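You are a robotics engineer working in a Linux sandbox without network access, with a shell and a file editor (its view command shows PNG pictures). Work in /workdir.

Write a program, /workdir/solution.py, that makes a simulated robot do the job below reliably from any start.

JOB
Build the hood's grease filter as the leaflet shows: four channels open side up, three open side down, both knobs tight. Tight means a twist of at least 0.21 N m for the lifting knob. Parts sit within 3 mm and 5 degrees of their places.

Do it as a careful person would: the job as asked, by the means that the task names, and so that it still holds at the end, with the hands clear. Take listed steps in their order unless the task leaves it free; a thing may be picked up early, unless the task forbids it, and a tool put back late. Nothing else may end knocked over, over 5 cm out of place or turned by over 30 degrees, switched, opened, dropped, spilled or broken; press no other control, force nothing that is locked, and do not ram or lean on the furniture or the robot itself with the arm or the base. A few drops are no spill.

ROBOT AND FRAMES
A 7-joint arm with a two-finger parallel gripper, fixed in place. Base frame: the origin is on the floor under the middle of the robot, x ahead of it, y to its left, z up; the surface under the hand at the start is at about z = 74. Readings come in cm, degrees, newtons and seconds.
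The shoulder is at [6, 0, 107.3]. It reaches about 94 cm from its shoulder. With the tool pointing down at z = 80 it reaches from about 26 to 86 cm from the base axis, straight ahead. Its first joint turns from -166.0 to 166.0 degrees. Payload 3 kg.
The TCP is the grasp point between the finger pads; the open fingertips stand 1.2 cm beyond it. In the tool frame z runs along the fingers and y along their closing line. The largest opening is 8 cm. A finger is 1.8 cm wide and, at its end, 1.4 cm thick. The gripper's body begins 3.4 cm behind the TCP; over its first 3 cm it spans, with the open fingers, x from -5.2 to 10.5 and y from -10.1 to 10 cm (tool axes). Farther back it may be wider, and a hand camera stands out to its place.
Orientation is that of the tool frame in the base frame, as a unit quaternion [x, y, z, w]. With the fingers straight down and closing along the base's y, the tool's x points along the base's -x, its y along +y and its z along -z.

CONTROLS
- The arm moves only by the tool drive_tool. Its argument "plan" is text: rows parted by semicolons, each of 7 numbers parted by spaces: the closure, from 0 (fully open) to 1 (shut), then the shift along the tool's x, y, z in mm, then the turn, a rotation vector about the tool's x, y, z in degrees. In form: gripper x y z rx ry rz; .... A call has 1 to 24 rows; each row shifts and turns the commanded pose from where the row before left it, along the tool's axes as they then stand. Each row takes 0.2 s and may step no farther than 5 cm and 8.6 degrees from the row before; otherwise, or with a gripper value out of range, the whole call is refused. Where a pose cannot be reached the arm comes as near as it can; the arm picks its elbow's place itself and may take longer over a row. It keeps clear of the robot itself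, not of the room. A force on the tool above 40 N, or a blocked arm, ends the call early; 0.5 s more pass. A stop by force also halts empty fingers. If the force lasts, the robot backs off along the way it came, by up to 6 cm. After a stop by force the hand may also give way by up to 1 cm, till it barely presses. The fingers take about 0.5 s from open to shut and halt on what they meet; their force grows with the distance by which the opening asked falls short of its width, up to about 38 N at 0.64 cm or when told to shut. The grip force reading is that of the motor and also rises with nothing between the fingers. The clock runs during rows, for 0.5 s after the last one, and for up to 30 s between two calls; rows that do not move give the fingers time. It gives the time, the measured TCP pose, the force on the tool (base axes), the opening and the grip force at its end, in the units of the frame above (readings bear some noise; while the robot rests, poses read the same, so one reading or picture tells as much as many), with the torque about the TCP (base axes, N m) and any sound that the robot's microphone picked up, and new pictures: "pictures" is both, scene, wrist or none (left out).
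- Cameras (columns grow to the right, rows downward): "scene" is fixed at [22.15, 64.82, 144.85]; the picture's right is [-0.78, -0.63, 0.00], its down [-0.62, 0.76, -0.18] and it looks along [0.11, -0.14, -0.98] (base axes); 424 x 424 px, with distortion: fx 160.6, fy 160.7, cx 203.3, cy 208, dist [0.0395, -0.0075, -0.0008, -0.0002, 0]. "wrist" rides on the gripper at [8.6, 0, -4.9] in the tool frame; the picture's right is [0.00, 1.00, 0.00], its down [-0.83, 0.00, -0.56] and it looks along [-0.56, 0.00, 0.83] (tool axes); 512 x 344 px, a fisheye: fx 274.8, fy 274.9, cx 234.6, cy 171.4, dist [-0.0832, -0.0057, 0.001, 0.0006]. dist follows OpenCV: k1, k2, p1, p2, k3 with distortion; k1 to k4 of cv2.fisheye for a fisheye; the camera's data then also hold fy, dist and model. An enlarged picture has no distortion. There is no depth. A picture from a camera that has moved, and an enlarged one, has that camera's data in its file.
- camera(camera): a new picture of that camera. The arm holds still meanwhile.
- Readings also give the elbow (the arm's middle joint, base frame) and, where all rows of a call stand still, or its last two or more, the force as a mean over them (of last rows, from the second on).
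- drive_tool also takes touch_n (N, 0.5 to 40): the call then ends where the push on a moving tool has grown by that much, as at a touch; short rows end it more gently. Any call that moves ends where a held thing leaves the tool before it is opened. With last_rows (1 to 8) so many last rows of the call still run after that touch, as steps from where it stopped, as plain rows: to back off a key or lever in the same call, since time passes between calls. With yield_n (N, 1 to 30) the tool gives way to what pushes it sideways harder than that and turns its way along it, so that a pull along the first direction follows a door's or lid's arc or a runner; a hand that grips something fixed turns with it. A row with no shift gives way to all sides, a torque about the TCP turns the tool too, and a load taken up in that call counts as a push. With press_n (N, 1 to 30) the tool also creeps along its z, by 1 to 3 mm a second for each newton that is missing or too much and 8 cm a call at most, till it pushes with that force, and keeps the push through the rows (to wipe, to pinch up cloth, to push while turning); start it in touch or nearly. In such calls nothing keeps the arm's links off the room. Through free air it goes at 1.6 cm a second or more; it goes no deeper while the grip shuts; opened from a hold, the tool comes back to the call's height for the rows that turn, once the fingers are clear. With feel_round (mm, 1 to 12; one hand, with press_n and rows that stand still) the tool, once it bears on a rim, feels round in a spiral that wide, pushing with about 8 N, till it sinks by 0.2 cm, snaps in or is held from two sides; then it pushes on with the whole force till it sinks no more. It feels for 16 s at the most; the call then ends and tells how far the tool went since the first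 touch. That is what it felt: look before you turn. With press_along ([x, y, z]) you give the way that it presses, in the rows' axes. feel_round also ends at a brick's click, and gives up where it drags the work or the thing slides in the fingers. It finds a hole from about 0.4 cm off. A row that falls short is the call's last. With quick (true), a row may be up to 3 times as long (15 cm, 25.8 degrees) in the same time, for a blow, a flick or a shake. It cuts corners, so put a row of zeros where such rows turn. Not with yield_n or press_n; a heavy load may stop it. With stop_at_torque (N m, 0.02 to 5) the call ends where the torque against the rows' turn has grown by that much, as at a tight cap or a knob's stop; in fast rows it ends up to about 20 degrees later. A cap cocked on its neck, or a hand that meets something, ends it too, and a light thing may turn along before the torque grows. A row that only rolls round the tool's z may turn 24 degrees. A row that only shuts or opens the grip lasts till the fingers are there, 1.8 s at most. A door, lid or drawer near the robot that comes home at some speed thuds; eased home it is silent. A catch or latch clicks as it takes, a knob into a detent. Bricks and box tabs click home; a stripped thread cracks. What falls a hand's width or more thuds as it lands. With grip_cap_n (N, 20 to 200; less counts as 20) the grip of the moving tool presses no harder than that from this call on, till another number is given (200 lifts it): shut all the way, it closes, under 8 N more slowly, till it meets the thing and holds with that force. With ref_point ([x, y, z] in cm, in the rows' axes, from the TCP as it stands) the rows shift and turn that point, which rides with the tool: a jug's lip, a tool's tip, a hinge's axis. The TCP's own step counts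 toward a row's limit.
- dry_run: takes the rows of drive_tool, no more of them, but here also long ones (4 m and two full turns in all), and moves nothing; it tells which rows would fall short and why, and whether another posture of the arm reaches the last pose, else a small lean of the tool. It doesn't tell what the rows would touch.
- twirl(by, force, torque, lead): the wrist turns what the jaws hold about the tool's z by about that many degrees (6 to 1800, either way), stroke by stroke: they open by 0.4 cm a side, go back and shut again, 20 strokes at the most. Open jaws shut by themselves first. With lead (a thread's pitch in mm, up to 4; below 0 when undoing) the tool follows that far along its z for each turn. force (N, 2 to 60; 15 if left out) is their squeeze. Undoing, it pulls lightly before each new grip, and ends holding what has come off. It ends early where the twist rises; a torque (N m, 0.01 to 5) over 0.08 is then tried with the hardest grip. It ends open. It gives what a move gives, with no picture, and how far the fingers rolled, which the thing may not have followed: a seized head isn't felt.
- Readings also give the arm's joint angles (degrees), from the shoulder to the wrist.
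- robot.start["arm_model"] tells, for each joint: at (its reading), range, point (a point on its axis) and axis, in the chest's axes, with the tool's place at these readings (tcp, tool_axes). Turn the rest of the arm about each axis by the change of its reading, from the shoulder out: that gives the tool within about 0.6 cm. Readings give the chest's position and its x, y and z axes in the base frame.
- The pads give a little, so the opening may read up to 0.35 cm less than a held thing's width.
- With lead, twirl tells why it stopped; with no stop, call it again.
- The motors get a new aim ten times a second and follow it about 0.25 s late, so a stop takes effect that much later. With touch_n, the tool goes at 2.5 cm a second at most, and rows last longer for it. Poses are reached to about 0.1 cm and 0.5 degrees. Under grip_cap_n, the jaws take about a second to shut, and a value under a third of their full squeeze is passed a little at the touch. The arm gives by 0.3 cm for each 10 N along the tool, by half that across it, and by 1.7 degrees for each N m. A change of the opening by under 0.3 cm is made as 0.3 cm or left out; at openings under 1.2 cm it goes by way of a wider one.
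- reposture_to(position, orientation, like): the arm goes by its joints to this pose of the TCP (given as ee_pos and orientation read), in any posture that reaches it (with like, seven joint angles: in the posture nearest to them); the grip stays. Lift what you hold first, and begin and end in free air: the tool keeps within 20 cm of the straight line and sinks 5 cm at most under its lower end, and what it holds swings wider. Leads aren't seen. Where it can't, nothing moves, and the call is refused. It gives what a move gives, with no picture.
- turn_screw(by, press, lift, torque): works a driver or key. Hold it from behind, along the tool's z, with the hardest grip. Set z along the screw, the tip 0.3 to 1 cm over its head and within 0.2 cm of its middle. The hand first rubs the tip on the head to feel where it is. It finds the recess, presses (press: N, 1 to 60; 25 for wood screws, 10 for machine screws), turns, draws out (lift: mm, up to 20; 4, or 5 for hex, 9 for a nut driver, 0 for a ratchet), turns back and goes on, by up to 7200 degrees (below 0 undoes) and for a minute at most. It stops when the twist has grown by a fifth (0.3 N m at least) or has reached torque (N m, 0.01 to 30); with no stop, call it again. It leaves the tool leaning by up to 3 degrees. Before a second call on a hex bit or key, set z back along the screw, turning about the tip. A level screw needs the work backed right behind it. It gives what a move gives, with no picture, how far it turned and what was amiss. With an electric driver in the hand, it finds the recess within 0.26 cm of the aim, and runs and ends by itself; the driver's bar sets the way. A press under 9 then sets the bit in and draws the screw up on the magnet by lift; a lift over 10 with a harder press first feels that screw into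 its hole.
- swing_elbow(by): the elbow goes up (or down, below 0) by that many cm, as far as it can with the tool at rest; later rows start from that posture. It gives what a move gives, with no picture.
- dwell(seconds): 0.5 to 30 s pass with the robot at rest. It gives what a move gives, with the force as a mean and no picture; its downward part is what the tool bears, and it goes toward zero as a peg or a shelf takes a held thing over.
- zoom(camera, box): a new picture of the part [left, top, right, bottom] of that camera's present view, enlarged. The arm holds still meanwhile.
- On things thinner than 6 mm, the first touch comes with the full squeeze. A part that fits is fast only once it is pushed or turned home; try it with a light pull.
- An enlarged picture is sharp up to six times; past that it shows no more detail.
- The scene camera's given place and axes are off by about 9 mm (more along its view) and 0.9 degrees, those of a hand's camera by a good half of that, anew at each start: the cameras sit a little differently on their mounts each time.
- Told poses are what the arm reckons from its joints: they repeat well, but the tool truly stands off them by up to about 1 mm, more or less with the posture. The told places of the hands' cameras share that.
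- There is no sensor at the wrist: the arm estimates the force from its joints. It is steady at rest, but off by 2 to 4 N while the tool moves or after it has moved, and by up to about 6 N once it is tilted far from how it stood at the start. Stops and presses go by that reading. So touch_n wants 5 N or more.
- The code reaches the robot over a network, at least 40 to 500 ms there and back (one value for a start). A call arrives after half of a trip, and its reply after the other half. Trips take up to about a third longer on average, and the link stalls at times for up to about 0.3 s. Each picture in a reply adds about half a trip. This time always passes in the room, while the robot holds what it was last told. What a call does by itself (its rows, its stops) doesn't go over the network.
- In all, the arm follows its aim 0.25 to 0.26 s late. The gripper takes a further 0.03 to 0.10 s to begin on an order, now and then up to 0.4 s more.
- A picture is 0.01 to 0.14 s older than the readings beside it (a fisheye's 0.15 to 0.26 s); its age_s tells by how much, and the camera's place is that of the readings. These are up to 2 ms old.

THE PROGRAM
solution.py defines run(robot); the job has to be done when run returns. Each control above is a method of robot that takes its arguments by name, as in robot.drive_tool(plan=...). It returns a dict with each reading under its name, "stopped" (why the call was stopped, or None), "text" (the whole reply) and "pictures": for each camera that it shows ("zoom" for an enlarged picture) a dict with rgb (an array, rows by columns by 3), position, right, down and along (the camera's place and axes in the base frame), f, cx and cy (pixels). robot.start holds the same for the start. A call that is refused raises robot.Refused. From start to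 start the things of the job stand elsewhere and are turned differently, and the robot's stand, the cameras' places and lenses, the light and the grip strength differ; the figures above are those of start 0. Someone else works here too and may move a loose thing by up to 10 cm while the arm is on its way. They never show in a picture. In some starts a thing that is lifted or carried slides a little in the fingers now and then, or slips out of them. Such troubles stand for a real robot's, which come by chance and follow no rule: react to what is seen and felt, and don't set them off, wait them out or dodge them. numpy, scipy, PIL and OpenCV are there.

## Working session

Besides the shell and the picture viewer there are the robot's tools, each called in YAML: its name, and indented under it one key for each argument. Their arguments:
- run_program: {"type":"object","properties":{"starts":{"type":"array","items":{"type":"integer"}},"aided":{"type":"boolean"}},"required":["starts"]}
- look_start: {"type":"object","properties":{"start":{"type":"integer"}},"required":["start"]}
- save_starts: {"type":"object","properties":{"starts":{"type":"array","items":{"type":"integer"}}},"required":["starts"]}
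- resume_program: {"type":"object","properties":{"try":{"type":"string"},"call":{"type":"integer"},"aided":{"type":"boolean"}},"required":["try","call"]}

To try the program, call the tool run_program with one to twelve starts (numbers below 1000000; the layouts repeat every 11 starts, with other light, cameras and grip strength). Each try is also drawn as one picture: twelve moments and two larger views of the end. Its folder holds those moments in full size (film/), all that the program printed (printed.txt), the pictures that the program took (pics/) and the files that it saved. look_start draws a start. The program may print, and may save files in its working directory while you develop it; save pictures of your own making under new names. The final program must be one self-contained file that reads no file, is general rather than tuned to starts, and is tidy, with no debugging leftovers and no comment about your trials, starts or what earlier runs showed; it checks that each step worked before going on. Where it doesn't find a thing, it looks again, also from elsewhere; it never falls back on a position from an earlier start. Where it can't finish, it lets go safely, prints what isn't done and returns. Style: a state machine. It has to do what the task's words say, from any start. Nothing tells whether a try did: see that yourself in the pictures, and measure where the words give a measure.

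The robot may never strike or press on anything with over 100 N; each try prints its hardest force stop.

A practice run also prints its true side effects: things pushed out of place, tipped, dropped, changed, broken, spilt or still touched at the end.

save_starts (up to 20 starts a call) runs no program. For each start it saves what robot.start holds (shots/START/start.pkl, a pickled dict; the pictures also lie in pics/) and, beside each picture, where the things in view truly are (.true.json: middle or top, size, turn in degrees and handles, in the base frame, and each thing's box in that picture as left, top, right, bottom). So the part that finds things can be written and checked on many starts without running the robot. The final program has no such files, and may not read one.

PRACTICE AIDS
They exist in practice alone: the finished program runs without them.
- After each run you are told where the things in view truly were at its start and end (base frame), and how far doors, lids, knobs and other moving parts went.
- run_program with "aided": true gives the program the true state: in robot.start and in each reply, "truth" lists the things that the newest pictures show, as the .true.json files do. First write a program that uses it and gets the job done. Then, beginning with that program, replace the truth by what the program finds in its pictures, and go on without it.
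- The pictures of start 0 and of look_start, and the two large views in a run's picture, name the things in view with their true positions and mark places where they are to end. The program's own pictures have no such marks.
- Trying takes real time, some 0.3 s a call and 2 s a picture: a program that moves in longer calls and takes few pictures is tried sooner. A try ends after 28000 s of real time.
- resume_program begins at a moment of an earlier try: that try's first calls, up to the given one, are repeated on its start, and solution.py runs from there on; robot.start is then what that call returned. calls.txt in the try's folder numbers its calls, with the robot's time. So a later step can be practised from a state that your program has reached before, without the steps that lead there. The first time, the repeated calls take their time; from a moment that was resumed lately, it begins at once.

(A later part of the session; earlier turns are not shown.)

```bash
cd /workdir && cat src/c_vision.py src/d_finding.py
```

```text
# ---------------------------------------------------------------- seeing

def finger_boxes(gap):
    return [box(-x, x, s * (gap / 2 + inner), s * (gap / 2 + outer), top, bottom) for s in (-1, 1)
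            for x, inner, outer, top, bottom in ((0.9, 0, 1.45, -0.4, 1.2), (1.1, 0, 2.1, -1.3, -0.4),
                                                 (1.3, 0, 2.7, -2.1, -1.3), (1.5, 0, 2.8, -3.4, -2.1))]


def sampled(image, pixels):
    """Values of an image at pixel positions held in an array of any shape."""
    flat = pixels.reshape(-1, 2).astype(np.float32)
    padded = np.resize(flat, (-(-max(len(flat), 1) // 1024), 1024, 2))
    values = cv2.remap(image, padded, None, cv2.INTER_LINEAR)
    return values.reshape(-1, *image.shape[2:])[:len(flat)].reshape(*pixels.shape[:-1], *image.shape[2:])


def tool_pose(reply):
    return pose_of(reply['ee_pos'], Rotation.from_quat(reply['orientation']).as_matrix())


class Eye:
    """The hand camera's pose on the tool: as told at first, then as calibrated."""

    def __init__(self, reply):
        picture = reply['pictures']['wrist']
        axes = np.c_[picture['right'], picture['down'], picture['along']]
        self.told = inverse(tool_pose(reply)) @ pose_of(picture['position'], Rotation.from_matrix(axes).as_matrix())
        self.mount = self.told


class View:
    """One picture of the hand camera."""

    def __init__(self, eye, reply):
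        picture = reply['pictures']['wrist']
        self.eye, self.gap, self.tool = eye, reply['finger_gap'], tool_pose(reply)
        self.focal, self.centre = np.array([picture['f'], picture['fy']]), np.array([picture['cx'], picture['cy']])
        self.bend = picture['dist']
        self.rgb = cv2.GaussianBlur(picture['rgb'].astype(np.float32), None, 0.7)
        self.slopes = {}
        self.clear = self.clear_pixels()

    @property
    def camera(self):
        return self.tool @ self.eye.mount

    def pixels(self, points, camera=None):
        camera = self.camera if camera is None else camera
        local = (points - camera[:3, 3]) @ camera[:3, :3]
        radius = np.hypot(local[..., 0], local[..., 1]) + 1e-9
        angle = np.minimum(np.arctan2(radius, local[..., 2]), 1.5)
        bent = angle * np.polyval([*self.bend[::-1], 1], angle * angle)
        return local[..., :2] * (bent / radius)[..., None] * self.focal + self.centre

    def cover(self, mask, points):
        """Blanks what a convex body with these points hides."""
        cv2.fillConvexPoly(mask, cv2.convexHull(self.pixels(points).astype(np.int32)), 0)

    def clear_pixels(self):
        """1 where the picture shows the room, 0 on the hand and outside the lens's circle."""
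        mask = np.zeros(self.rgb.shape[:2], np.uint8)
        cv2.circle(mask, self.centre.astype(int), int(0.97 * self.focal[0]), 1, -1)
        palm = [box(-3, 2.2, y, y + 2, -4.4, -3.4) for y in range(-10, 10, 2)]
        for low, high in finger_boxes(self.gap) + palm:
            self.cover(mask, moved(self.tool, list(itertools.product(*zip(low, high)))))
        mask[[0, -1]] = mask[:, [0, -1]] = 0
        return cv2.erode(mask, np.ones((7, 7))).astype(np.float32)

    def slope(self, colour):
        """Gradient of an image in which things of that colour are bright."""
        if colour not in self.slopes:
            red, green, blue = cv2.split(self.rgb)
            image = {'metal': blue - 0.44 * red, 'paper': blue,
                     'red': 0.6 * (red - 1.25 * green), 'black': -60 * np.log(red + 20)}[colour]
            self.slopes[colour] = cv2.merge([cv2.Sobel(image, -1, 1, 0, scale=1 / 8),
                                             cv2.Sobel(image, -1, 0, 1, scale=1 / 8)])
        return self.slopes[colour]

    def edges(self, thing, others=()):
        """The thing's edge samples that this view can show, with their pixels, outward normals and pixels per cm."""
        shape, eye = thing.shape, self.camera[:3, 3]
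        points, tangents, outward = np.split(shape.edges, 3, axis=1)
        world = moved(thing.pose, points)
        pixels = self.pixels(world)
        keep = sampled(self.clear, pixels) > 0.99
        own_eye = moved(inverse(thing.pose), eye)
        keep[keep] = ~blocked(own_eye, (points + 0.03 * outward * shape.outline)[keep], shape.boxes, shape.outline)
        for other in others:
            back = inverse(other.pose)
            keep[keep] = ~blocked(moved(back, eye), moved(back, world[keep]), other.shape.boxes)
        points, pixels = points[keep], pixels[keep]
        along = self.pixels(moved(thing.pose, points + 0.01 * tangents[keep])) - pixels
        normals = along[:, ::-1] * [1, -1] / (np.linalg.norm(along, axis=1, keepdims=True) + 1e-12)
        scale = 100 * ((self.pixels(moved(thing.pose, points + 0.01 * outward[keep])) - pixels) * normals).sum(axis=1)
        return shape.edges[keep], pixels, normals * np.sign(scale)[:, None], np.abs(scale)

    def agreement(self, colour, pixels, normals):
        """From -1 to 1: how well the picture shows an edge with these normals at these pixels."""
        slope = sampled(self.slope(colour), pixels)
        size = np.linalg.norm(slope, axis=-1)
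        cosine = -(slope * normals).sum(axis=-1) / (size + 1e-6)
        return cosine ** 3 * size / (size + 1.5) * sampled(self.clear, pixels)

    def matches(self, thing, others, reach):
        """Edge samples with the pixels, within reach (cm) across the edge, at which the picture shows them."""
        samples, pixels, normals, scale = self.edges(thing, others)
        steps = np.linspace(-1, 1, 25)
        offsets = np.clip(reach * scale, 2.5, 20)[:, None] * steps
        tries = pixels[:, None] + normals[:, None] * offsets[..., None]
        slope = sampled(self.slope(thing.shape.colour), tries)
        rise = -(slope * normals[:, None]).sum(axis=2)
        peak = (rise >= np.roll(rise, 1, 1)) & (rise > np.roll(rise, -1, 1)) & (np.abs(steps) < 1)
        peak &= (rise > np.maximum(1.5, 0.8 * np.linalg.norm(slope, axis=2))) & (sampled(self.clear, tries) > 0.99)
        rows = np.flatnonzero(peak.any(axis=1))
        best = (peak * np.sqrt(np.abs(rise)) * np.exp(-steps ** 2)).argmax(axis=1)[rows]
        before, top, after = (rise[rows, best + k] for k in (-1, 0, 1))
        fraction = 0.5 * (before - after) / (before - 2 * top + after - 1e-9)
        found = tries[rows, best] + (tries[rows, best + 1] - tries[rows, best]) * fraction[:, None]
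        return samples[rows, :3], found, normals[rows], top / (top + 3)


def evidence(thing, views, others=()):
    """The edge samples in sight, and how well (0 to 1) the pictures show each."""
    samples, values = [], []
    for view in views:
        rows, pixels, normals, _ = view.edges(thing, others)
        tries = pixels[:, None] + normals[:, None] * np.array([-1.0, 0, 1.0])[:, None]
        samples.append(rows)
        values.append(np.maximum(view.agreement(thing.shape.colour, tries, normals[:, None]).max(axis=1), 0))
    return np.concatenate(samples), np.concatenate(values)


def support(thing, views, others=()):
    """How well (0 to 1) the views show the thing where it is thought to be; a missing side counts much."""
    samples, values = evidence(thing, views, others)
    if len(values) < 15:
        return 0.0
    side = np.round(np.arctan2(samples[:, 7], samples[:, 6]) / (np.pi / 2)) % 4
    weakest = min((values[side == k].mean() for k in range(4) if (side == k).sum() > 5), default=0)
    return 0.7 * values.mean() + 0.3 * weakest


def slide(thing, views, others, along, across, twist, step):
    """The thing, put where on a grid of level shifts and turns its edges agree best with the views."""
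    shifts = np.array(list(itertools.product(span(-along, along, step), span(-across, across, step), [0])))
    twists = span(-twist, twist, np.degrees(3 * step / thing.shape.size[0]))
    score = -1e-3 * np.linalg.norm(shifts, axis=1) - 1e-4 * np.abs(twists)[:, None]
    for view in views:
        samples, _, normals, _ = view.edges(thing, others)
        every = len(samples) // 120 + 1
        for row, degrees in zip(score, twists):
            world = moved(thing.pose, moved(level(0, 0, 0, degrees), samples[::every, :3]) + shifts[:, None])
            row += every * view.agreement(thing.shape.colour, view.pixels(world), normals[::every]).sum(axis=1)
    i, j = np.unravel_index(score.argmax(), score.shape)
    return Thing(thing.shape, thing.pose @ level(*shifts[j], twists[i]))


LYING = (3, 3, 0, 0, 0, 10)


def refine(thing, views, others=(), loose=LYING, reaches=(0.6, 0.3, 0.15, 0.1), eye_loose=(0,) * 6, guides=None):
    """Fits the thing's pose, and with eye_loose also the camera's offset, to the edges in the views.

    loose holds the expected errors of the six numbers of a nudge. guides are the poses at which each view
    seems to show the thing at first. Returns the fitted thing and the uncertainty of those six numbers.
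    """
    eye, spread = views[0].eye, np.r_[loose, eye_loose].astype(float)
    free, state, first_mount = np.flatnonzero(spread), np.zeros(12), eye.mount

    def misses(x):
        pose, mount = thing.pose @ nudge(x[:6]), first_mount @ nudge(x[6:])
        return np.concatenate([((view.pixels(moved(pose, points), view.tool @ mount) - pixels) * normals).sum(axis=1)
                               for view, (points, pixels, normals, _) in zip(views, pairs)])

    for reach in reaches:
        poses, guides = guides or [thing.pose @ nudge(state[:6])] * len(views), None
        pairs = [view.matches(Thing(thing.shape, pose), others, reach) for view, pose in zip(views, poses)]
        trust = np.concatenate([pair[3] for pair in pairs])
        for leniency in (60, 20, 6, 4):
            miss = misses(state)
            jacobian = np.array([(misses(state + 1e-3 * np.eye(12)[k]) - miss) / 1e-3 for k in free]).T
            weight = 0.3 * trust / (1 + (miss / max(0.6, leniency * reach)) ** 2)
            normal = jacobian.T @ (jacobian * weight[:, None]) + np.diag(spread[free] ** -2)
            state[free] -= np.linalg.solve(normal, jacobian.T @ (weight * miss) + state[free] / spread[free] ** 2)
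        eye.mount = first_mount @ nudge(state[6:])
    doubt = np.zeros(12)
    doubt[free] = np.sqrt(np.diag(np.linalg.inv(normal)))
    return Thing(thing.shape, thing.pose @ nudge(state[:6])), doubt[:6]


# ---------------------------------------------------------------- finding things on the table

def bar_contrasts(length, width, y=0.0):
    """Pairs of patches (x, y, length, width), the first on a bar and the second beside it."""
    pairs = [((x, y, length / 3, 0.7 * width), (x, y + s * (width / 2 + 0.75), length / 3, 0.9))
             for x in (-length / 3, 0, length / 3) for s in (-1, 1)]
    return pairs + 2 * [((s * (length / 2 - 1.0), y, 1.5, 0.7 * width), (s * (length / 2 + 1.0), y, 1.5, 0.7 * width))
                        for s in (-1, 1)]


FRAME_PATTERN = bar_contrasts(26.0, 5.4, 9.6) + bar_contrasts(26.0, 5.4, -9.6)
LEAFLET_PATTERN = ([((x, 1.5, 8, 2.4), (x, -1.2, 8, 1.5)) for x in (-16, -8, 0, 8, 16)]
                   + [((x, 12, 12, 12), (x, -1.2, 8, 1.5)) for x in (-12, 0, 12)]
                   + [((s * 19, 1.5, 3, 2.4), (s * 24.5, 0.9, 3, 1.5)) for s in (-1, 1)])
KNOB_PATTERN = [((0, 0, 2.1, 2.1), (*(3.0 * direction(a))[:2], 1.5, 1.5)) for a in range(0, 360, 45)]


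class Map:
    """The views put together as one picture from straight above."""
    CELL, SIZE, RANGE = 0.3, 500, 102

    def __init__(self, views, centre, height, hiding=()):
        self.centre = np.array([centre[0], centre[1], TABLE])
        steps = (np.arange(self.SIZE) - self.SIZE / 2) * self.CELL
        points = self.centre + np.dstack([*np.meshgrid(steps, steps), np.full((self.SIZE,) * 2, height)])
        total, weights = 1e-9 * np.array([160.0, 130.0, 92.0]), 1e-9
        for view in views:
            mask, pixels = view.clear.copy(), view.pixels(points)
            for thing in hiding:
                view.cover(mask, moved(thing.pose, thing.shape.cloud[thing.shape.cloud[:, 2] < 0.64 * thing.shape.size[2]] if thing.shape is FRAME else thing.shape.cloud))
            weight = sampled(mask, pixels) * (50 / np.linalg.norm(points - view.camera[:3, 3], axis=2)) ** 12
            total, weights = total + sampled(view.rgb, pixels) * weight[..., None], weights + weight[..., None]
        red, green, blue = cv2.split((total / weights).astype(np.float32))
        self.images = {'metal': blue / (red + 10), 'paper': np.maximum(blue - 0.6 * red, 0) / 200,
                       'red': 0.4 * (red - green) / (red + 20), 'black': -0.2 * np.log(red + 20)}

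    def find(self, colour, pattern, angles, count):
        """The level poses at which the pattern of contrasts is met best."""
        middle, found = self.SIZE / 2, []
        for angle in angles:
            image = cv2.warpAffine(self.images[colour], cv2.getRotationMatrix2D((middle, middle), float(angle), 1),
                                   (self.SIZE,) * 2, borderMode=cv2.BORDER_REPLICATE)
            means = {size: cv2.blur(image, tuple(2 * int(s / self.CELL / 2) + 1 for s in size))
                     for size in {patch[2:] for pair in pattern for patch in pair}}
            score = 0
            for pair in pattern:
                on, off = (np.roll(means[p[2:]], (-round(p[1] / self.CELL), -round(p[0] / self.CELL)), (0, 1))
                           for p in pair)
                score = score + (on - off) / (np.abs(on - off) + 0.08) / len(pattern)
            for row, column in np.argwhere((score == cv2.dilate(score, np.ones((9, 9)))) & (score > 0.15)):
                offset = moved(level(0, 0, 0, angle), self.CELL * np.array([column - middle, row - middle, 0]))
                if np.linalg.norm((self.centre + offset)[:2]) < self.RANGE:
                    found.append((score[row, column], level(*(self.centre + offset), angle)))
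        poses = []
        for _, pose in sorted(found, key=lambda entry: -entry[0]):
            if all(np.linalg.norm((pose - other)[:3, 3]) > 3.5 for other in poses):
                poses.append(pose)
            if len(poses) == count:
                break
        return poses


def nearest(views, place, count, others=()):
    """The views that show that place from nearest by."""
    showing = [view for view in views if sampled(view.clear, view.pixels(place + span(-6, 6, 6)[:, None] * [1, 1, 0])).any()]
    return sorted(showing, key=lambda view: np.linalg.norm(view.camera[:3, 3] - place))[:count]


def best_fit(guesses, views, others, along, across, twist):
    """Fits each guess and returns (support, thing) for the best."""
    fits = [refine(slide(guess, views, others, along, across, twist, 0.3), views, others, reaches=(0.4, 0.2))[0]
            for guess in guesses]
    LAST[:]=[round(support(fit, views, others),2) for fit in fits]
    return max(((support(fit, views, others), fit) for fit in fits), key=lambda fit: fit[0])


LAST=[]
def seeming(frame, view):
    """The frame as one view of a badly known camera seems to show it, with its support there."""
    fits = [refine(slide(Thing(FRAME, frame.pose @ level(0, 0, z, 0)), [view], (), 3, 3, 4, 0.25), [view],
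                   loose=(1,) * 6, reaches=(0.5, 0.25))[0] for z in (-1.5, 0, 1.5)]
    return max(((support(fit, [view]), fit) for fit in fits), key=lambda fit: fit[0])


def find_frame(views, centre):
    """The frame, roughly; None if the views don't show it."""
    for pose in Map(views, centre, 2.0).find('metal', FRAME_PATTERN, range(0, 180, 4), 4):
        for view in nearest(views, pose[:3, 3], 2):
            quality, frame = seeming(Thing(FRAME, pose), view)
            if quality > 0.6:
                return Thing(FRAME, level(*frame.place[:2], TABLE, heading(frame.pose[:, 0])))
    return None


def find_leaflet(views, frame):
    behind = heading(frame.place) - 90
    poses = Map(views, frame.place, 0.0).find('paper', LEAFLET_PATTERN, span(behind - 70, behind + 70, 3), 3)
    fits = [best_fit([Thing(LEAFLET, pose)], views, [frame], 3, 1.5, 3) for pose in poses]
    quality, leaflet = max(fits, key=lambda fit: fit[0], default=(0, None))
    return leaflet if quality > 0.4 else None


def overlap(first, second):
    """Share of the first thing's footprint that lies in the second's."""
    local = moved(inverse(second.pose) @ first.pose, first.shape.cloud)
    low, high = second.shape.boxes[:, 0].min(axis=0), second.shape.boxes[:, 1].max(axis=0)
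    return ((local > low - 0.2) & (local < high + 0.2))[:, :2].all(axis=1).mean()


def find_parts(views, frame, leaflet):
    """The parts that lie loose on the table, best seen first."""
    fixed, fits = [frame, leaflet], []
    plan = Map(views, frame.place, 1.3, fixed)
    angles = range(0, 180, 3)
    for pattern, turns, count, forms, along in (
            (bar_contrasts(19.1, 4.0), angles, 16, [(TROUGH, 0), (CAP, 0)], 2.4),
            (bar_contrasts(25.4, 3.6), angles, 14, [(RAIL, 0), (RAIL, 180)], 1.2),
            (bar_contrasts(25.4, 1.8), angles, 4, [(COMB, 0)], 6.0),
            (KNOB_PATTERN, [0], 6, [(KNOB, 0)], 1.2)):
        for pose in plan.find(forms[0][0].colour, pattern, turns, count):
            guesses = [Thing(shape, pose @ level(0, 0, 0, yaw)) for shape, yaw in forms]
            near = nearest(views, pose[:3, 3], 3)
            if near and all(overlap(guesses[0], other) < 0.5 for other in fixed):
                fits.append(best_fit(guesses, near, fixed, along, 0.9, 3 * (len(turns) > 1))); fits[-1][1].all=list(LAST)
    parts = []
    for quality, part in sorted(fits, key=lambda fit: -fit[0]):
        if quality > 0.3 and all(overlap(part, other) < 0.3 for other in parts):
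            part.quality = quality
            parts.append(part)
    return parts


def calibrate(frame, views):
    """Fits the camera's mount and the frame together to views from several sides."""
    guides = [seeming(frame, view)[1].pose for view in views]
    frame = refine(frame, views, reaches=(0.3, 0.3, 0.15, 0.1), eye_loose=(1,) * 6, guides=guides)[0]
    return frame, min(support(frame, [view]) for view in views)
```

```bash
cd /workdir && cat src/e_planning.py src/f_arm.py; cat dev/lib.py dev/t5.py dev/t6.py dev/ex6.py
```

```text
# ---------------------------------------------------------------- where the arm can go

FLIP = nudge([0, 0, 0, 180, 0, 0])
SHOULDER = np.array([6.0, 0.0, 107.3])
UPPER_ARM, FOREARM, WRIST_OFFSET, HAND_LENGTH = 32.66, 39.28, 8.8, 20.7
PALM = [box(-5.2, 3.5, -10.1, 10.1, -6.4, -3.4), box(3.5, 10.5, -2.6, 2.6, -10, -3.4),
        box(-6, 6, -10.6, 10.6, -12, -6.4), box(-7, 7, -7, 7, -28, -12)]
CRUISE = TABLE + 10.0


def upright(x, y, z, yaw):
    return level(x, y, z, yaw) @ FLIP


def raised(pose, by):
    return level(0, 0, by, 0) @ pose


def azimuth(place):
    return heading(place[:2] - SHOULDER[:2])


def radius(place):
    return np.linalg.norm(place[:2] - SHOULDER[:2])


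def stance(tool):
    """x, y, z, the wrist's twist from the arm's plane (45 to 405 degrees), and the lean about the tool's x and y."""
    axis = np.cross(-UP, tool[:3, 2])
    lean = axis * np.degrees(np.arccos(np.clip(-tool[2, 2], -1, 1))) / (np.linalg.norm(axis) + 1e-12)
    straight = turned(-lean) @ tool[:3, :3]
    twist = (heading(straight[:, 0]) - azimuth(tool[:3, 3]) - 45) % 360 + 45
    return np.r_[tool[:3, 3], twist, (lean @ straight)[:2]]


def tool_at(numbers):
    return upright(*numbers[:3], numbers[3] + azimuth(numbers[:2])) @ nudge([0, 0, 0, *numbers[4:], 0])


def wrist_of(tool):
    """The top of the hand and the wrist's centre, with the elbow up."""
    top = moved(tool, [0, 0, -HAND_LENGTH])
    inward = SHOULDER - top - tool[:3, 2] * ((SHOULDER - top) @ tool[:3, 2])
    return top, top + WRIST_OFFSET * inward / np.linalg.norm(inward)


def spare_reach(tool):
    """By how much (cm) the pose lies within the arm's reach and its wrist's turn."""
    twist = stance(tool)[3]
    return min(UPPER_ARM + FOREARM - 0.7 - np.linalg.norm(wrist_of(tool)[1] - SHOULDER),
               radius(tool[:3, 3]) - 28, (twist - 82) / 5, (368 - twist) / 5)


class Room:
    """The things that the hand, what it holds and the forearm have to clear from above."""

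    def __init__(self, things):
        self.points = np.vstack([moved(thing.pose, thing.shape.tops) for thing in things])
        self.berths = np.concatenate([np.full(len(thing.shape.tops), thing.shape.berth) for thing in things])
        self.tall = self.points[self.points[:, 2] > TABLE + 9]

    def clearance(self, tool, gap, held=None):
        """Least room (cm, 3 at most) beyond the things' berths. held is a thing posed in the tool's frame."""
        boxes = np.array(finger_boxes(gap) + PALM)
        lowest = moved(tool, [0, 0, 0])[2] + np.minimum(*(boxes * tool[2, :3]).swapaxes(0, 1)).sum(axis=1).min()
        if lowest < TABLE + 0.1:
            return lowest - TABLE - 0.1
        near = (self.points[:, 2] > lowest - 5) & (np.abs(self.points - tool[:3, 3])[:, :2].max(axis=1) < 28)
        points, berths = moved(inverse(tool), self.points[near]), self.berths[near]
        boxes[:, 0, 2] = -30
        room = (box_distance(points, boxes) - berths).min(initial=3)
        if held:
            x, y, _ = held.shape.size / 2
            own = moved(inverse(held.pose), points)
            room = (box_distance(own, box(-x, x, -y, y, 0, 30)[None]) - berths).min(initial=room)
        top, wrist = wrist_of(tool)
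        way = SHOULDER + 30 * UP - wrist
        links = np.array([(top + wrist) / 2, wrist, *(wrist + way * k / np.linalg.norm(way) for k in (6, 12, 18))])
        return (np.linalg.norm(self.tall[:, None] - links, axis=2) - 10).min(initial=room)

    def route(self, start, goal, gap, held=None):
        """Tool poses from start to goal, round the leaflet if need be; None if there is no clear way."""
        ends = stance(start), stance(goal)
        need = min(1.5, *(self.clearance(tool, gap, held) - 0.15 for tool in (start, goal)))
        for pulls in sorted(itertools.product((0, 7, 14, 24, 36), repeat=2), key=sum):
            for veer in (0, 40, -40) if any(pulls) else (0,):
                vias = [end - np.r_[pull * direction(azimuth(end) + s * veer), 0, 0, 0]
                        for end, pull, s in zip(ends, pulls, (1, -1))]
                for via in vias:
                    via[2] = max(via[2], min(CRUISE, max(ends[0][2], ends[1][2])))
                poses = [tool_at(numbers) for numbers in waypoints([ends[0], *vias, ends[1]])]
                if all(wrist_reaches(tool) and self.clearance(tool, gap, held) >= need for tool in poses):
                    return poses
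        return None


def wrist_reaches(tool):
    return np.linalg.norm(wrist_of(tool)[1] - SHOULDER) < UPPER_ARM + FOREARM - 0.4


def waypoints(stances):
    """Stances a short step apart along the given ones, kept away from the robot's base."""
    nearest_allowed = min(33, radius(stances[0]), radius(stances[-1]))
    for first, second in itertools.pairwise(stances):
        change = second - first
        count = max(np.linalg.norm(change[:3]) / 3.5, np.abs(change[3:]).max() / 7)
        for share in span(0, 1, 1 / max(count, 1e-9))[1:] if count > 1e-6 else ():
            numbers = first + share * change
            numbers[:3] += max(0, nearest_allowed - radius(numbers)) * direction(azimuth(numbers))
            yield numbers


# ---------------------------------------------------------------- how each part is taken and where it goes

@dataclass(frozen=True)
class Handling:
    """How the fingers take a part."""
    width: float  # what the opening reads while they hold it
    gap: float  # the opening with which they come and go
    height: float  # of the TCP over the part's underside
    sideways: tuple  # places of the TCP across the part
    mark: float  # the feature along the part that the camera has to see; 0 for none
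    farthest: float  # how far from its middle it can be carried
    roll: float  # how far the fingers may lean along their closing line
    entry: float  # height over the table at which it is clear of what its seat is surrounded by


HANDLING = {TROUGH: Handling(0.18, 1.25, 1.6, (-1.94, 1.94), 9.55, 6.5, 16, 4.7),
            CAP: Handling(3.96, 4.7, 1.6, (0,), 9.55, 6.5, 8, 4.7),
            COMB: Handling(1.3, 2.3, 1.6, (0,), 0, 11.0, 24, 4.7),
            RAIL: Handling(3.57, 4.3, 1.35, (0,), 9.6, 5.0, 8, 7.0),
            KNOB: Handling(2.91, 3.9, 1.7, (0,), 0, 0, 8, 7.0)}

STEPS = [[Thing(TROUGH, level(x, 0, 0.3, 90)) for x in (-9, 9, -3, 3)],
         [Thing(COMB, level(0, y, 1.9, 0)) for y in (-6, 6)],
         [Thing(CAP, level(x, 0, 2.4, 90)) for x in (0, -6, 6)],
         [Thing(RAIL, level(0, y, 4.1, yaw)) for y, yaw in ((-10.1, 180), (10.1, 0))],
         [Thing(KNOB, level(0, y, 5.0, 0)) for y in (-10.8, 10.8)]]


def alike(shape):
    """The turns about its upright that leave the part as it is."""
    return {RAIL: (0,), KNOB: range(0, 360, 20)}.get(shape, (0, 180))


def grip_of(along, across, height, yaw, roll=0, pitch=0):
    """The tool's pose in a part's frame, lifted so that leaning fingertips stay as high as upright ones."""
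    return level(0, 0, 0, yaw) @ level(along, across, height, 0) @ FLIP @ nudge([0, 0, 0, roll, pitch, 0])


def fitting_grips(shape, eye):
    """The upright grips with which a part is put in: near its middle, with its mark under the camera."""
    how = HANDLING[shape]
    along = how.mark - eye.mount[0, 3] + 1.0 if how.mark else {COMB: 3.0, KNOB: 0.0}[shape]
    return [grip_of(along, across, how.height, yaw) for across in how.sideways
            for yaw in (alike(shape) if shape is KNOB else (0, 180))]


def fetching_grips(shape):
    """Grips off the middle or with a lean, the plainest first, for a part that first has to be brought out."""
    how, options = HANDLING[shape], []
    for along, across, yaw, roll, pitch in itertools.product(
            span(-how.farthest, how.farthest, 2.8), how.sideways, alike(shape) if shape is KNOB else (0, 180),
            span(-how.roll, how.roll, 8), (-8, 0, 8, 16, 24, 32, 40)):
        if shape is COMB and abs(along) < 8.5:
            along = np.copysign(3.0, along)
        dip = (how.gap / 2 + 1.45) * abs(np.sin(np.radians(roll))) + 0.9 * abs(np.sin(np.radians(pitch)))
        height = max(how.height - 0.3 * bool(roll or pitch), 0.25 + dip + 1.2 * np.cos(np.radians(np.hypot(roll, pitch))))
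        cost = abs(along) / max(how.farthest, 1) + 1.5 * abs(roll) / how.roll + abs(pitch) / 25
        options.append((cost, grip_of(along, across, height, yaw, roll, pitch)))
    return sorted(options, key=lambda option: option[0])


# ---------------------------------------------------------------- driving the arm

class Arm:
    """Moves the tool through poses given in the base frame, and keeps track of what the motors aim at."""

    def __init__(self, robot):
        self.robot, self.eye, self.opening = robot, Eye(robot.start), 8.0
        self.note(robot.start)
        self.aim = self.tool

    def note(self, reply):
        self.reply, self.tool, self.gap = reply, tool_pose(reply), reply['finger_gap']
        return reply

    def follow(self, poses, opening=None, step=4.5, rest=3, look=False, **options):
        """Drives through the poses; returns False if the move was stopped."""
        self.opening = self.opening if opening is None else opening
        rows, last = [], self.aim
        for pose in poses:
            shift, turn = pose[:3, 3] - last[:3, 3], turn_of(inverse(last) @ pose)
            count = int(max(1, np.ceil(np.linalg.norm(shift) / step), np.ceil(np.linalg.norm(turn) / 8)))
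            rows += [[*(10 * shift / count @ last[:3, :3] @ turned(turn * k / count)), *(turn / count)]
                     for k in range(count)]
            last = pose
        rows += [[0] * 6] * rest
        for first in range(0, len(rows), 24):
            if look and first + 24 >= len(rows):
                options['pictures'] = 'wrist'
            plan = '; '.join(' '.join(f'{value:.3f}' for value in (1 - self.opening / 8, *row))
                             for row in rows[first:first + 24])
            if self.note(self.robot.drive_tool(plan=plan, **options))['stopped']:
                self.aim = self.tool
                return False
        shift, turn = self.miss(last)
        self.aim = self.tool if np.linalg.norm(shift) > 0.3 or np.linalg.norm(turn) > 1.5 else last
        return True

    def go(self, pose, **options):
        """Drives straight to the pose, and corrects the reckoned aim a little by where the tool arrives."""
        arrived = self.follow([pose], **options)
        self.aim = self.beside(self.aim, 0.3, *self.miss(self.aim))
        return arrived

    def miss(self, pose):
        return self.tool[:3, 3] - pose[:3, 3], turn_of(self.tool @ inverse(pose))

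    @staticmethod
    def beside(pose, share, shift, turn):
        return pose_of(pose[:3, 3] + share * shift, turned(share * turn) @ pose[:3, :3])

    def settle(self, pose, length):
        """Works the tool onto the pose, in small steps, until a part of that length would lie right at both ends."""
        self.go(pose)
        for _ in range(8):
            ends = [[-length / 2, 0, 0], [length / 2, 0, 0]]
            if np.linalg.norm((moved(self.tool, ends) - moved(pose, ends))[:, :2], axis=1).max() < 0.045:
                break
            self.follow([self.beside(self.aim, -0.6, *self.miss(pose))], rest=2)
        self.aim = pose

    def lower(self, by, force=7, step=0.3):
        """Goes straight down until the tool touches something; returns whether it did."""
        start = self.aim
        touched = not self.go(raised(start, -by), touch_n=force, step=step)
        if touched and np.linalg.norm(self.miss(start)[0][:2]) < 0.3:
            self.aim = raised(start, self.tool[2, 3] - start[2, 3])
        return touched

    def grip(self, opening):
        self.follow([], opening=opening, rest=4)
        return self.gap

    def look(self):
        if 'wrist' not in self.reply['pictures']:
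            self.note(self.robot.camera(camera='wrist'))
        return View(self.eye, self.reply)

    def tidy_elbow(self):
        """Brings the elbow back up if it has drifted to one side."""
        sideways = (np.array(self.reply['elbow']) - SHOULDER) @ direction(azimuth(self.tool[:3, 3]) + 90)
        if abs(sideways) > 7:
            self.note(self.robot.swing_elbow(by=15))
            self.aim = self.tool

import glob,pickle,sys,time,os
import numpy as np
np.set_printoptions(suppress=True,linewidth=200,precision=3)
for f in sorted(glob.glob('/workdir/src/[a-x]_*.py')): exec(compile(open(f).read(),f,'exec'))
def data(n): return pickle.load(open(sorted(glob.glob(f'/workdir/runs/*_start{n}/data.pkl'))[-1],'rb'))
def draw(view,things,others=(),sc=2,mask=True):
    im=view.rgb.copy()
    if mask: im[...,2]+=60*(1-view.clear)
    im=cv2.resize(np.clip(im,0,255).astype(np.uint8)[...,::-1],None,fx=sc,fy=sc,interpolation=cv2.INTER_CUBIC)
    for t in things:
        _,px,n,_=view.edges(t,[o for o in others if o is not t])
        ag=view.agreement(t.shape.colour,px[:,None]+n[:,None]*np.array([-1.,0,1])[:,None],n[:,None]).max(1) if len(px) else []
        for (u,v),a in zip((px+.5)*sc-.5,ag): cv2.circle(im,(int(round(u)),int(round(v))),1,(0,255,0) if a>.4 else (255,0,255),-1)
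    return im
def sheet(L,n,out='/workdir/tmp/a.png'):
    h=max(a.shape[0] for a in L);w=max(a.shape[1] for a in L); M=np.zeros(((len(L)+n-1)//n*h,n*w,3),np.uint8)
    for i,a in enumerate(L): M[i//n*h:i//n*h+a.shape[0],i%n*w:i%n*w+a.shape[1]]=a
    cv2.imwrite(out,M)
def show(p): return np.r_[p[:3,3],turn_of(p)].round(2)
exec(open('/workdir/dev/lib.py').read())
W={}
for n in range(11,22):
    D=data(n); eye=Eye(D['start']); V=[View(eye,r) for r in D['survey']]
    F=find_frame(V,D['start']['ee_pos'])
    F,q=calibrate(F,[View(eye,r) for r in D['cal']] or nearest(V,F.place,3))
    for v in V: v.clear=v.clear_pixels()
    Lf=find_leaflet(V,F); P=find_parts(V,F,Lf)
    P=[p for st in STEPS for p in [p for p in P if p.shape is st[0].shape][:len(st)]]
    W[n]=(eye.mount,F.pose,Lf.pose,[(p.shape.name,p.pose) for p in P])
pickle.dump(W,open('/workdir/tmp/worlds.pkl','wb'))
exec(open('/workdir/dev/lib.py').read())
W=pickle.load(open('/workdir/tmp/worlds.pkl','rb')); S={s.name:s for s in HANDLING}
class E: pass
for n,(m,F,Lf,P) in W.items():
    eye=E(); eye.mount=m; F=Thing(FRAME,F); Lf=Thing(LEAFLET,Lf); P=[Thing(S[a],b) for a,b in P]
    out=[]
    for i,p in enumerate(P):
        room=Room([F,Lf]+[q for q in P[i+1:]]+[q for q in P[:i] if q.shape is p.shape]); gap=HANDLING[p.shape].gap
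        r=[(min(spare_reach(p.pose@g),room.clearance(p.pose@g,gap))) for g in fitting_grips(p.shape,eye)]
        if max(r)>0: out.append('%.1f'%max(r)); continue
        own=Room([p]); txt='NONE'
        for c,g in fetching_grips(p.shape):
            t=p.pose@g
            if spare_reach(t)>0 and room.clearance(t,gap)>0 and own.clearance(t,gap)>-.1: txt='s%.1f z%.1f lean %s'%((inverse(g)[0,3]),g[2,3],stance(t)[4:].round()); break
        out.append('[%s r%.0f reach %.1f room %.1f -> %s]'%(p.shape.name[-8:],radius(p.place),max(spare_reach(p.pose@g) for g in fitting_grips(p.shape,eye)),max(room.clearance(p.pose@g,gap) for g in fitting_grips(p.shape,eye)),txt))
    print(n,*out)
def run(robot):
    a = Arm(robot)
    F = level(49.46, 20.81, TABLE, 176.5); stud = moved(F, [0, 10.8, 6.5]); inward = heading(F[:3, 3] - stud)
    def trav(p, **k): a.follow([tool_at(n) for n in waypoints([stance(a.aim), stance(p)])], **k)
    out = []
    P = [(0, 6), (0, 8), (0, 9.3), (0, 10.0), (0, 10.6), (1.6, 8), (2.2, 8), (2.8, 8), (3.6, 8), (-1.6, 8), (-2.2, 8), (-2.8, 8), (-3.6, 8), (-5, 8), (-4.5, 4), (-5.2, 2), (-5.2, 0), (3.5, 4.5), (4.5, 3), (5, 2), (5.5, 0), (7, 0), (8.6, 0), (10, 0), (10.9, 0), (8.6, 1.4), (8.6, 2.0), (8.6, 2.6), (8.6, 3.4), (0, -9.3), (0, -10.2)]
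    for x, y in P:
        for s in (1, -1):
            stud = moved(F, [0, s * 10.8, 6.5]); out_dir = heading(stud - F[:3, 3])
            yaw = out_dir + np.degrees(np.arctan2(y, x))
            T = upright(*(stud - np.hypot(x, y) * direction(out_dir))[:2], 83, yaw)
            if spare_reach(T) > 0: break
        trav(T, opening=0.0); a.go(raised(T, -5)); t = a.lower(2.6, force=5)
        out.append('%s:%s' % ((x, y), '%.2f' % (80.5 - a.tool[2, 3]) if t else '-')); a.go(T)
    print(*out)
    # press and drag a rail, a comb, a channel, a knob
    for name, c, yaw, h, gap, d in (('rail', (73.2, -16.3), 75, .9, 6, (-4, -3)), ('comb', (59.0, 50.5), 90, 1.7, 4.6, (-3, 0)), ('channel', (45.1, -15.3), 82 + 90, 1.6, 6, (0, -4)), ('knob', (37.2, -27.5), 90, 1.8, 0, (0, -4))):
        T = upright(*c, 84, yaw + 90)
        if spare_reach(T) < 0: T = upright(*c, 84, yaw - 90)
        trav(upright(45, 0, 86, 180)); trav(T, opening=gap); a.go(raised(T, -84 + 74 + h + 2)); t = a.lower(1.5, force=6)
        z = a.tool[2, 3]; f0 = a.reply['wrist_force']
        a.go(level(*d, 0, 0) @ a.aim, step=.5, press_n=6); f1 = a.reply['wrist_force']; z1 = a.tool[2, 3]; st = a.reply['stopped']
        a.aim = a.tool; a.go(raised(a.tool, 8), look=True)
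        print(name, t, z, z1, f0, f1, st, [(t['centre'], t['yaw'], t['tilt']) for t in a.reply['truth'] if name in t['name'] and np.linalg.norm(np.array(t['centre'][:2]) - c) < 7])
```

View /workdir/start0/pics/000_scene.png

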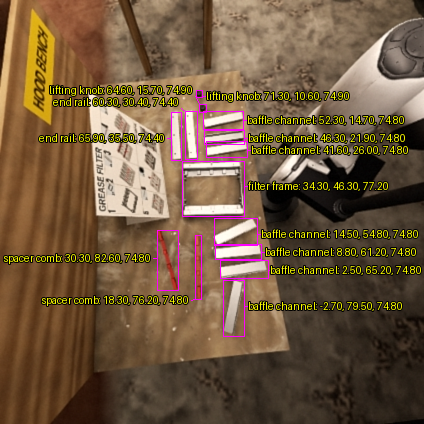

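```bash
cd /workdir && ls runs/006_start9 runs/006_start9/pics | head -80; cat tmp/m.py; cat dev/ex4.py | head -120; cat runs/010_start20/calls.txt | head -20
```

```text
runs/006_start9:
calls.txt
film
film.png
pics
printed.txt
solution.py

runs/006_start9/pics:
000_scene.json
000_scene.png
000_wrist.json
000_wrist.png
001_wrist.json
001_wrist.png
002_wrist.json
002_wrist.png
005_wrist.json
005_wrist.png
006_wrist.json
006_wrist.png
007_wrist.json
007_wrist.png
009_wrist.json
009_wrist.png
017_wrist.json
017_wrist.png
020_wrist.json
020_wrist.png
021_wrist.json
021_wrist.png
023_wrist.json
023_wrist.png
025_wrist.json
025_wrist.png
027_wrist.json
027_wrist.png
028_wrist.json
028_wrist.png
030_wrist.json
030_wrist.png
033_wrist.json
033_wrist.png
036_wrist.json
036_wrist.png
037_wrist.json
037_wrist.png
039_wrist.json
039_wrist.png
045_wrist.json
045_wrist.png
046_wrist.json
046_wrist.png
048_wrist.json
048_wrist.png
049_wrist.json
049_wrist.png
051_wrist.json
051_wrist.png
054_wrist.json
054_wrist.png
055_wrist.json
055_wrist.png
057_wrist.json
057_wrist.png
059_wrist.json
059_wrist.png
061_wrist.json
061_wrist.png
064_wrist.json
064_wrist.png
065_wrist.json
065_wrist.png
068_wrist.json
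068_wrist.png
071_wrist.json
071_wrist.png
074_wrist.json
074_wrist.png
075_wrist.json
import sys, cv2, numpy as np
# usage: m.py out ncols scale files...
out=sys.argv[1]; n=int(sys.argv[2]); sc=float(sys.argv[3])
L=[cv2.imread(f) for f in sys.argv[4:]]
L=[cv2.resize(a,None,fx=sc,fy=sc,interpolation=cv2.INTER_CUBIC if sc>1 else cv2.INTER_AREA) for a in L]
h=max(a.shape[0] for a in L);w=max(a.shape[1] for a in L)
R=(len(L)+n-1)//n
M=np.zeros((R*h,n*w,3),np.uint8)
for i,a in enumerate(L):
    M[i//n*h:i//n*h+a.shape[0],i%n*w:i%n*w+a.shape[1]]=a
cv2.imwrite(out,M)
def run(robot):
    a = Arm(robot)
    F = np.array([49.34, 20.64]); FY = -3.85
    u = lambda d: np.array([np.cos(np.radians(d)), np.sin(np.radians(d))])
    off = np.array([-.12, -.12])
    def truth(names):
        print('   TRUTH', [(t['name'][:8], t['centre'], t['yaw'], t['tilt'], t['foot_top_z']) for t in a.rep['truth'] if t['name'].split()[-1] in names and np.linalg.norm(np.array(t['centre'][:2]) - a.p[:2]) < 14])
    def pick(c, yaw, dx, dy, z, gap, name):
        R = down(yaw); p = np.array(c) + R[:2, 0] * dx + R[:2, 1] * dy
        a.travel([*p, 85], yaw, grip=1 - gap / 8, pictures='wrist')
        a.go([*p, 79], R, pictures='wrist')
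        a.go([*p, z], R, touch_n=7); a.fine(np.array([*p, z]), R, 0, .05)
        a.go(a.ap, a.aR, grip=1.0, pictures='wrist'); ex = (a.p[:2] - p) @ R[:2, 0]
        a.go([*p, 84], R, pictures='wrist'); truth(name)
        return dx + ex, a.rep['finger_gap']
    def place(x, y, yaw, dx, dy, zs, gap, name):
        R = down(FY + yaw); p = F + x * u(FY) + y * u(FY + 90) + R[:2, 0] * dx + R[:2, 1] * dy
        a.travel([*p, 84], FY + yaw, pictures='wrist'); truth(name)
        a.go([*p, zs[0]], R, pictures='wrist'); a.fine(np.array([*p, zs[0]]), R)
        a.go([*p, zs[1]], R, touch_n=7, step=.3, pictures='wrist'); truth(name)
        if gap is None: return p, R
        a.go(a.ap, a.aR, grip=1 - gap / 8)
        a.go([*p, 88], R, pictures='wrist'); truth(name)

    a.grip = 1 - 4.6 / 8
    r = robot.swing_elbow(by=15); a.take(r); print(r['text'])
    a.go([45, 10, 88], down(176))
    dx, _ = pick(np.array([44.1, -28.4]) + [-.1, 0], 180, 0, 0, 75.7, 4.2, ['knob'])
    r = robot.swing_elbow(by=15); a.take(r); print(r['text'])
    p, R = place(0, 10.8, 180, dx, 0, (82.6, 80.3), None, ['knob', 'frame'])
    for by in (180, 360, 720, 1800, 1800, 1800, 1800):
        r = robot.twirl(by=by, lead=1.0, force=15, torque=0.28); print(r['text'].replace('\n', ' | '))
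        a.take(r); a.rep = robot.camera(camera='wrist'); truth(['knob', 'frame'])
        if r['stopped']: break
    a.ap, a.aR = a.p.copy(), a.R.copy()
    a.go(a.p + [0, 0, 6], a.R, grip=.4, pictures='both')
1 5.4 s drive_tool
2 9.5 s drive_tool
3 11.2 s drive_tool
4 12.9 s drive_tool
5 14.6 s drive_tool
6 16.0 s drive_tool
7 17.7 s drive_tool
8 19.5 s drive_tool
9 21.2 s drive_tool
10 22.6 s drive_tool
11 24.3 s drive_tool
12 26.0 s drive_tool
13 27.7 s drive_tool
14 29.2 s drive_tool
15 30.9 s drive_tool
16 33.1 s drive_tool
17 34.8 s drive_tool
18 36.3 s drive_tool
19 38.0 s drive_tool
20 41.1 s drive_tool
```

```bash
cd /workdir && ls runs/006_start9/pics/*wrist.png | wc -l && python3 tmp/m.py tmp/a.png 4 0.8 $(ls runs/006_start9/pics/*wrist.png | awk 'NR%4==0' | head -24); cat runs/006_start9/solution.py | tail -50
```

```text
102
        al = lambda y, p: (y - az(p) - 45) % 360 + 45
        y0 = np.degrees(np.arctan2(s.aR[1, 0], s.aR[0, 0])); p0 = s.ap.copy(); p = np.array(p, float)
        y0 = al(y0, p0) + az(p0); y1 = al(yaw, p) + az(p)
        if abs(y1 - y0) > 170: s.go((p0 + p) / 2, down((y0 + y1) / 2), still=0)
        return s.go(p, down(yaw), **kw)
def run(robot):
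    a = Arm(robot)
    F = np.array([49.34, 20.64]); FY = -3.85
    u = lambda d: np.array([np.cos(np.radians(d)), np.sin(np.radians(d))])
    off = np.array([-.12, -.12])
    def truth(names):
        print('   TRUTH', [(t['name'][:8], t['centre'], t['yaw'], t['tilt'], t['foot_top_z']) for t in a.rep['truth'] if t['name'].split()[-1] in names and np.linalg.norm(np.array(t['centre'][:2]) - a.p[:2]) < 14])
    def pick(c, yaw, dx, dy, z, gap, name):
        R = down(yaw); p = np.array(c) + R[:2, 0] * dx + R[:2, 1] * dy
        a.travel([*p, 85], yaw, grip=1 - gap / 8, pictures='wrist')
        a.go([*p, 79], R, pictures='wrist')
        a.go([*p, z], R, touch_n=7); a.fine(np.array([*p, z]), R, 0, .05)
        a.go(a.ap, a.aR, grip=1.0, pictures='wrist'); ex = (a.p[:2] - p) @ R[:2, 0]
        a.go([*p, 84], R, pictures='wrist'); truth(name)
        return dx + ex, a.rep['finger_gap']
    def place(x, y, yaw, dx, dy, zs, gap, name):
        R = down(FY + yaw); p = F + x * u(FY) + y * u(FY + 90) + R[:2, 0] * dx + R[:2, 1] * dy
        a.travel([*p, 84], FY + yaw, pictures='wrist'); truth(name)
        a.go([*p, zs[0]], R, pictures='wrist'); a.fine(np.array([*p, zs[0]]), R)
        a.go([*p, zs[1]], R, touch_n=7, step=.3, pictures='wrist'); truth(name)
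        if gap is None: return p, R
        a.go(a.ap, a.aR, grip=1 - gap / 8)
        a.go([*p, 88], R, pictures='wrist'); truth(name)
    ch = ['channel', 'frame']
    dx, _ = pick(np.array([44.2, -7.5]) + off, 182, 2, 1.94, 75.6, 1.0, ch); place(3, 0, 270, dx, -1.94 * -1 if False else 1.94, (79.8, 75.4), 1.25, ch) if False else None
    place(-3, 0, 270, dx, 1.94, (79.8, 75.4), 1.25, ch)
    dx, _ = pick(np.array([45.0, 37.7]) + off, 178, 2, 1.94, 75.6, 1.0, ch); place(3, 0, 90, dx, 1.94, (79.8, 75.4), 1.25, ch)
    dx, _ = pick(np.array([42.4, 55.2]) + off * 1.5, 170, 2, 1.94, 75.6, 1.0, ch); place(9, 0, 270, dx, 1.94, (79.8, 75.4), 1.25, ch)
    dx, _ = pick(np.array([37.4, 73.1]) + off * 1.5, 256, 2, 1.94, 75.6, 1.0, ch); place(-9, 0, 90, dx, 1.94, (79.8, 75.4), 1.25, ch)
    dx, _ = pick([58.794, 50.226], 270.1, 3, 0, 75.6, 2.6, ['comb']); place(0, 6, 180, dx, 0, (79.6, 77.0), 2.2, ['comb', 'frame'])
    # far comb: end grip with a lean
    c = np.array([73.9, 52.0]) + off * 2; R = down(163); p = c + R[:2, 0] * 11
    az = np.arctan2(p[1], p[0] - 6); Rt = mat(np.radians(-10) * np.array([-np.sin(az), np.cos(az), 0])) @ R
    a.travel([*(p - 4 * u(np.degrees(az))), 84], 163, grip=1 - 3 / 8); a.go([*p, 80], Rt, pictures='wrist'); a.go([*p, 75.7], Rt, touch_n=7, pictures='wrist')
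    a.go(a.ap, a.aR, grip=1.0); a.go([*p, 79], Rt, pictures='both'); truth(['comb'])
    q = p + [-9, -4]; a.go([*q, 79], R, pictures='wrist'); truth(['comb']); a.go([*q, 75.4], R, touch_n=6, step=.3); a.go(a.ap, a.aR, grip=.6); a.go([*q, 85], R, pictures='both')
    t = [t for t in a.rep['truth'] if 'comb' in t['name'] and t['centre'][2] < 75.5][0]; print(t)
    dx, _ = pick(np.array(t['centre'][:2]) + off * 1.7, t['yaw'] % 180, 3, 0, 75.6, 2.6, ['comb']); place(0, -6, 180, dx, 0, (79.6, 77.0), 2.2, ['comb', 'frame'])
    for c, yaw, x in (([45.0, -0.2], 181, 0), ([45.2, 46.3], 188, 6), ([45.1, -15.3], 172, -6)):
        dx, _ = pick(np.array(c) + off, yaw, 2, 0, 75.6, 5.0, ch); place(x, 0, 270, dx, 0, (79.8, 77.5), 4.6, ch)
    dx, _ = pick([58.774, -12.718], 89.7, 2.2, 0, 75.3, 5.0, ['rail']); place(0, 10.1, 180, dx, 0, (82.1, 78.9), 4.6, ['rail', 'frame'])
    dx, _ = pick(np.array([73.2, -16.3]) + [-.15, 0], 75, 2.2, 0, 75.3, 5.0, ['rail']); place(0, -10.1, 0, dx, 0, (82.1, 78.9), 4.6, ['rail', 'frame'])
    dx, _ = pick(np.array([44.1, -28.4]) + [-.1, 0], 180, 0, 0, 75.7, 4.2, ['knob']); p, R = place(0, 10.8, 180, dx, 0, (82.6, 80.3), None, ['knob', 'frame'])
    r = robot.twirl(by=720, lead=1.0, force=15, torque=0.28); print(r['text']); print(r.keys())
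    r = robot.camera(camera='wrist'); print(r['truth'])
```

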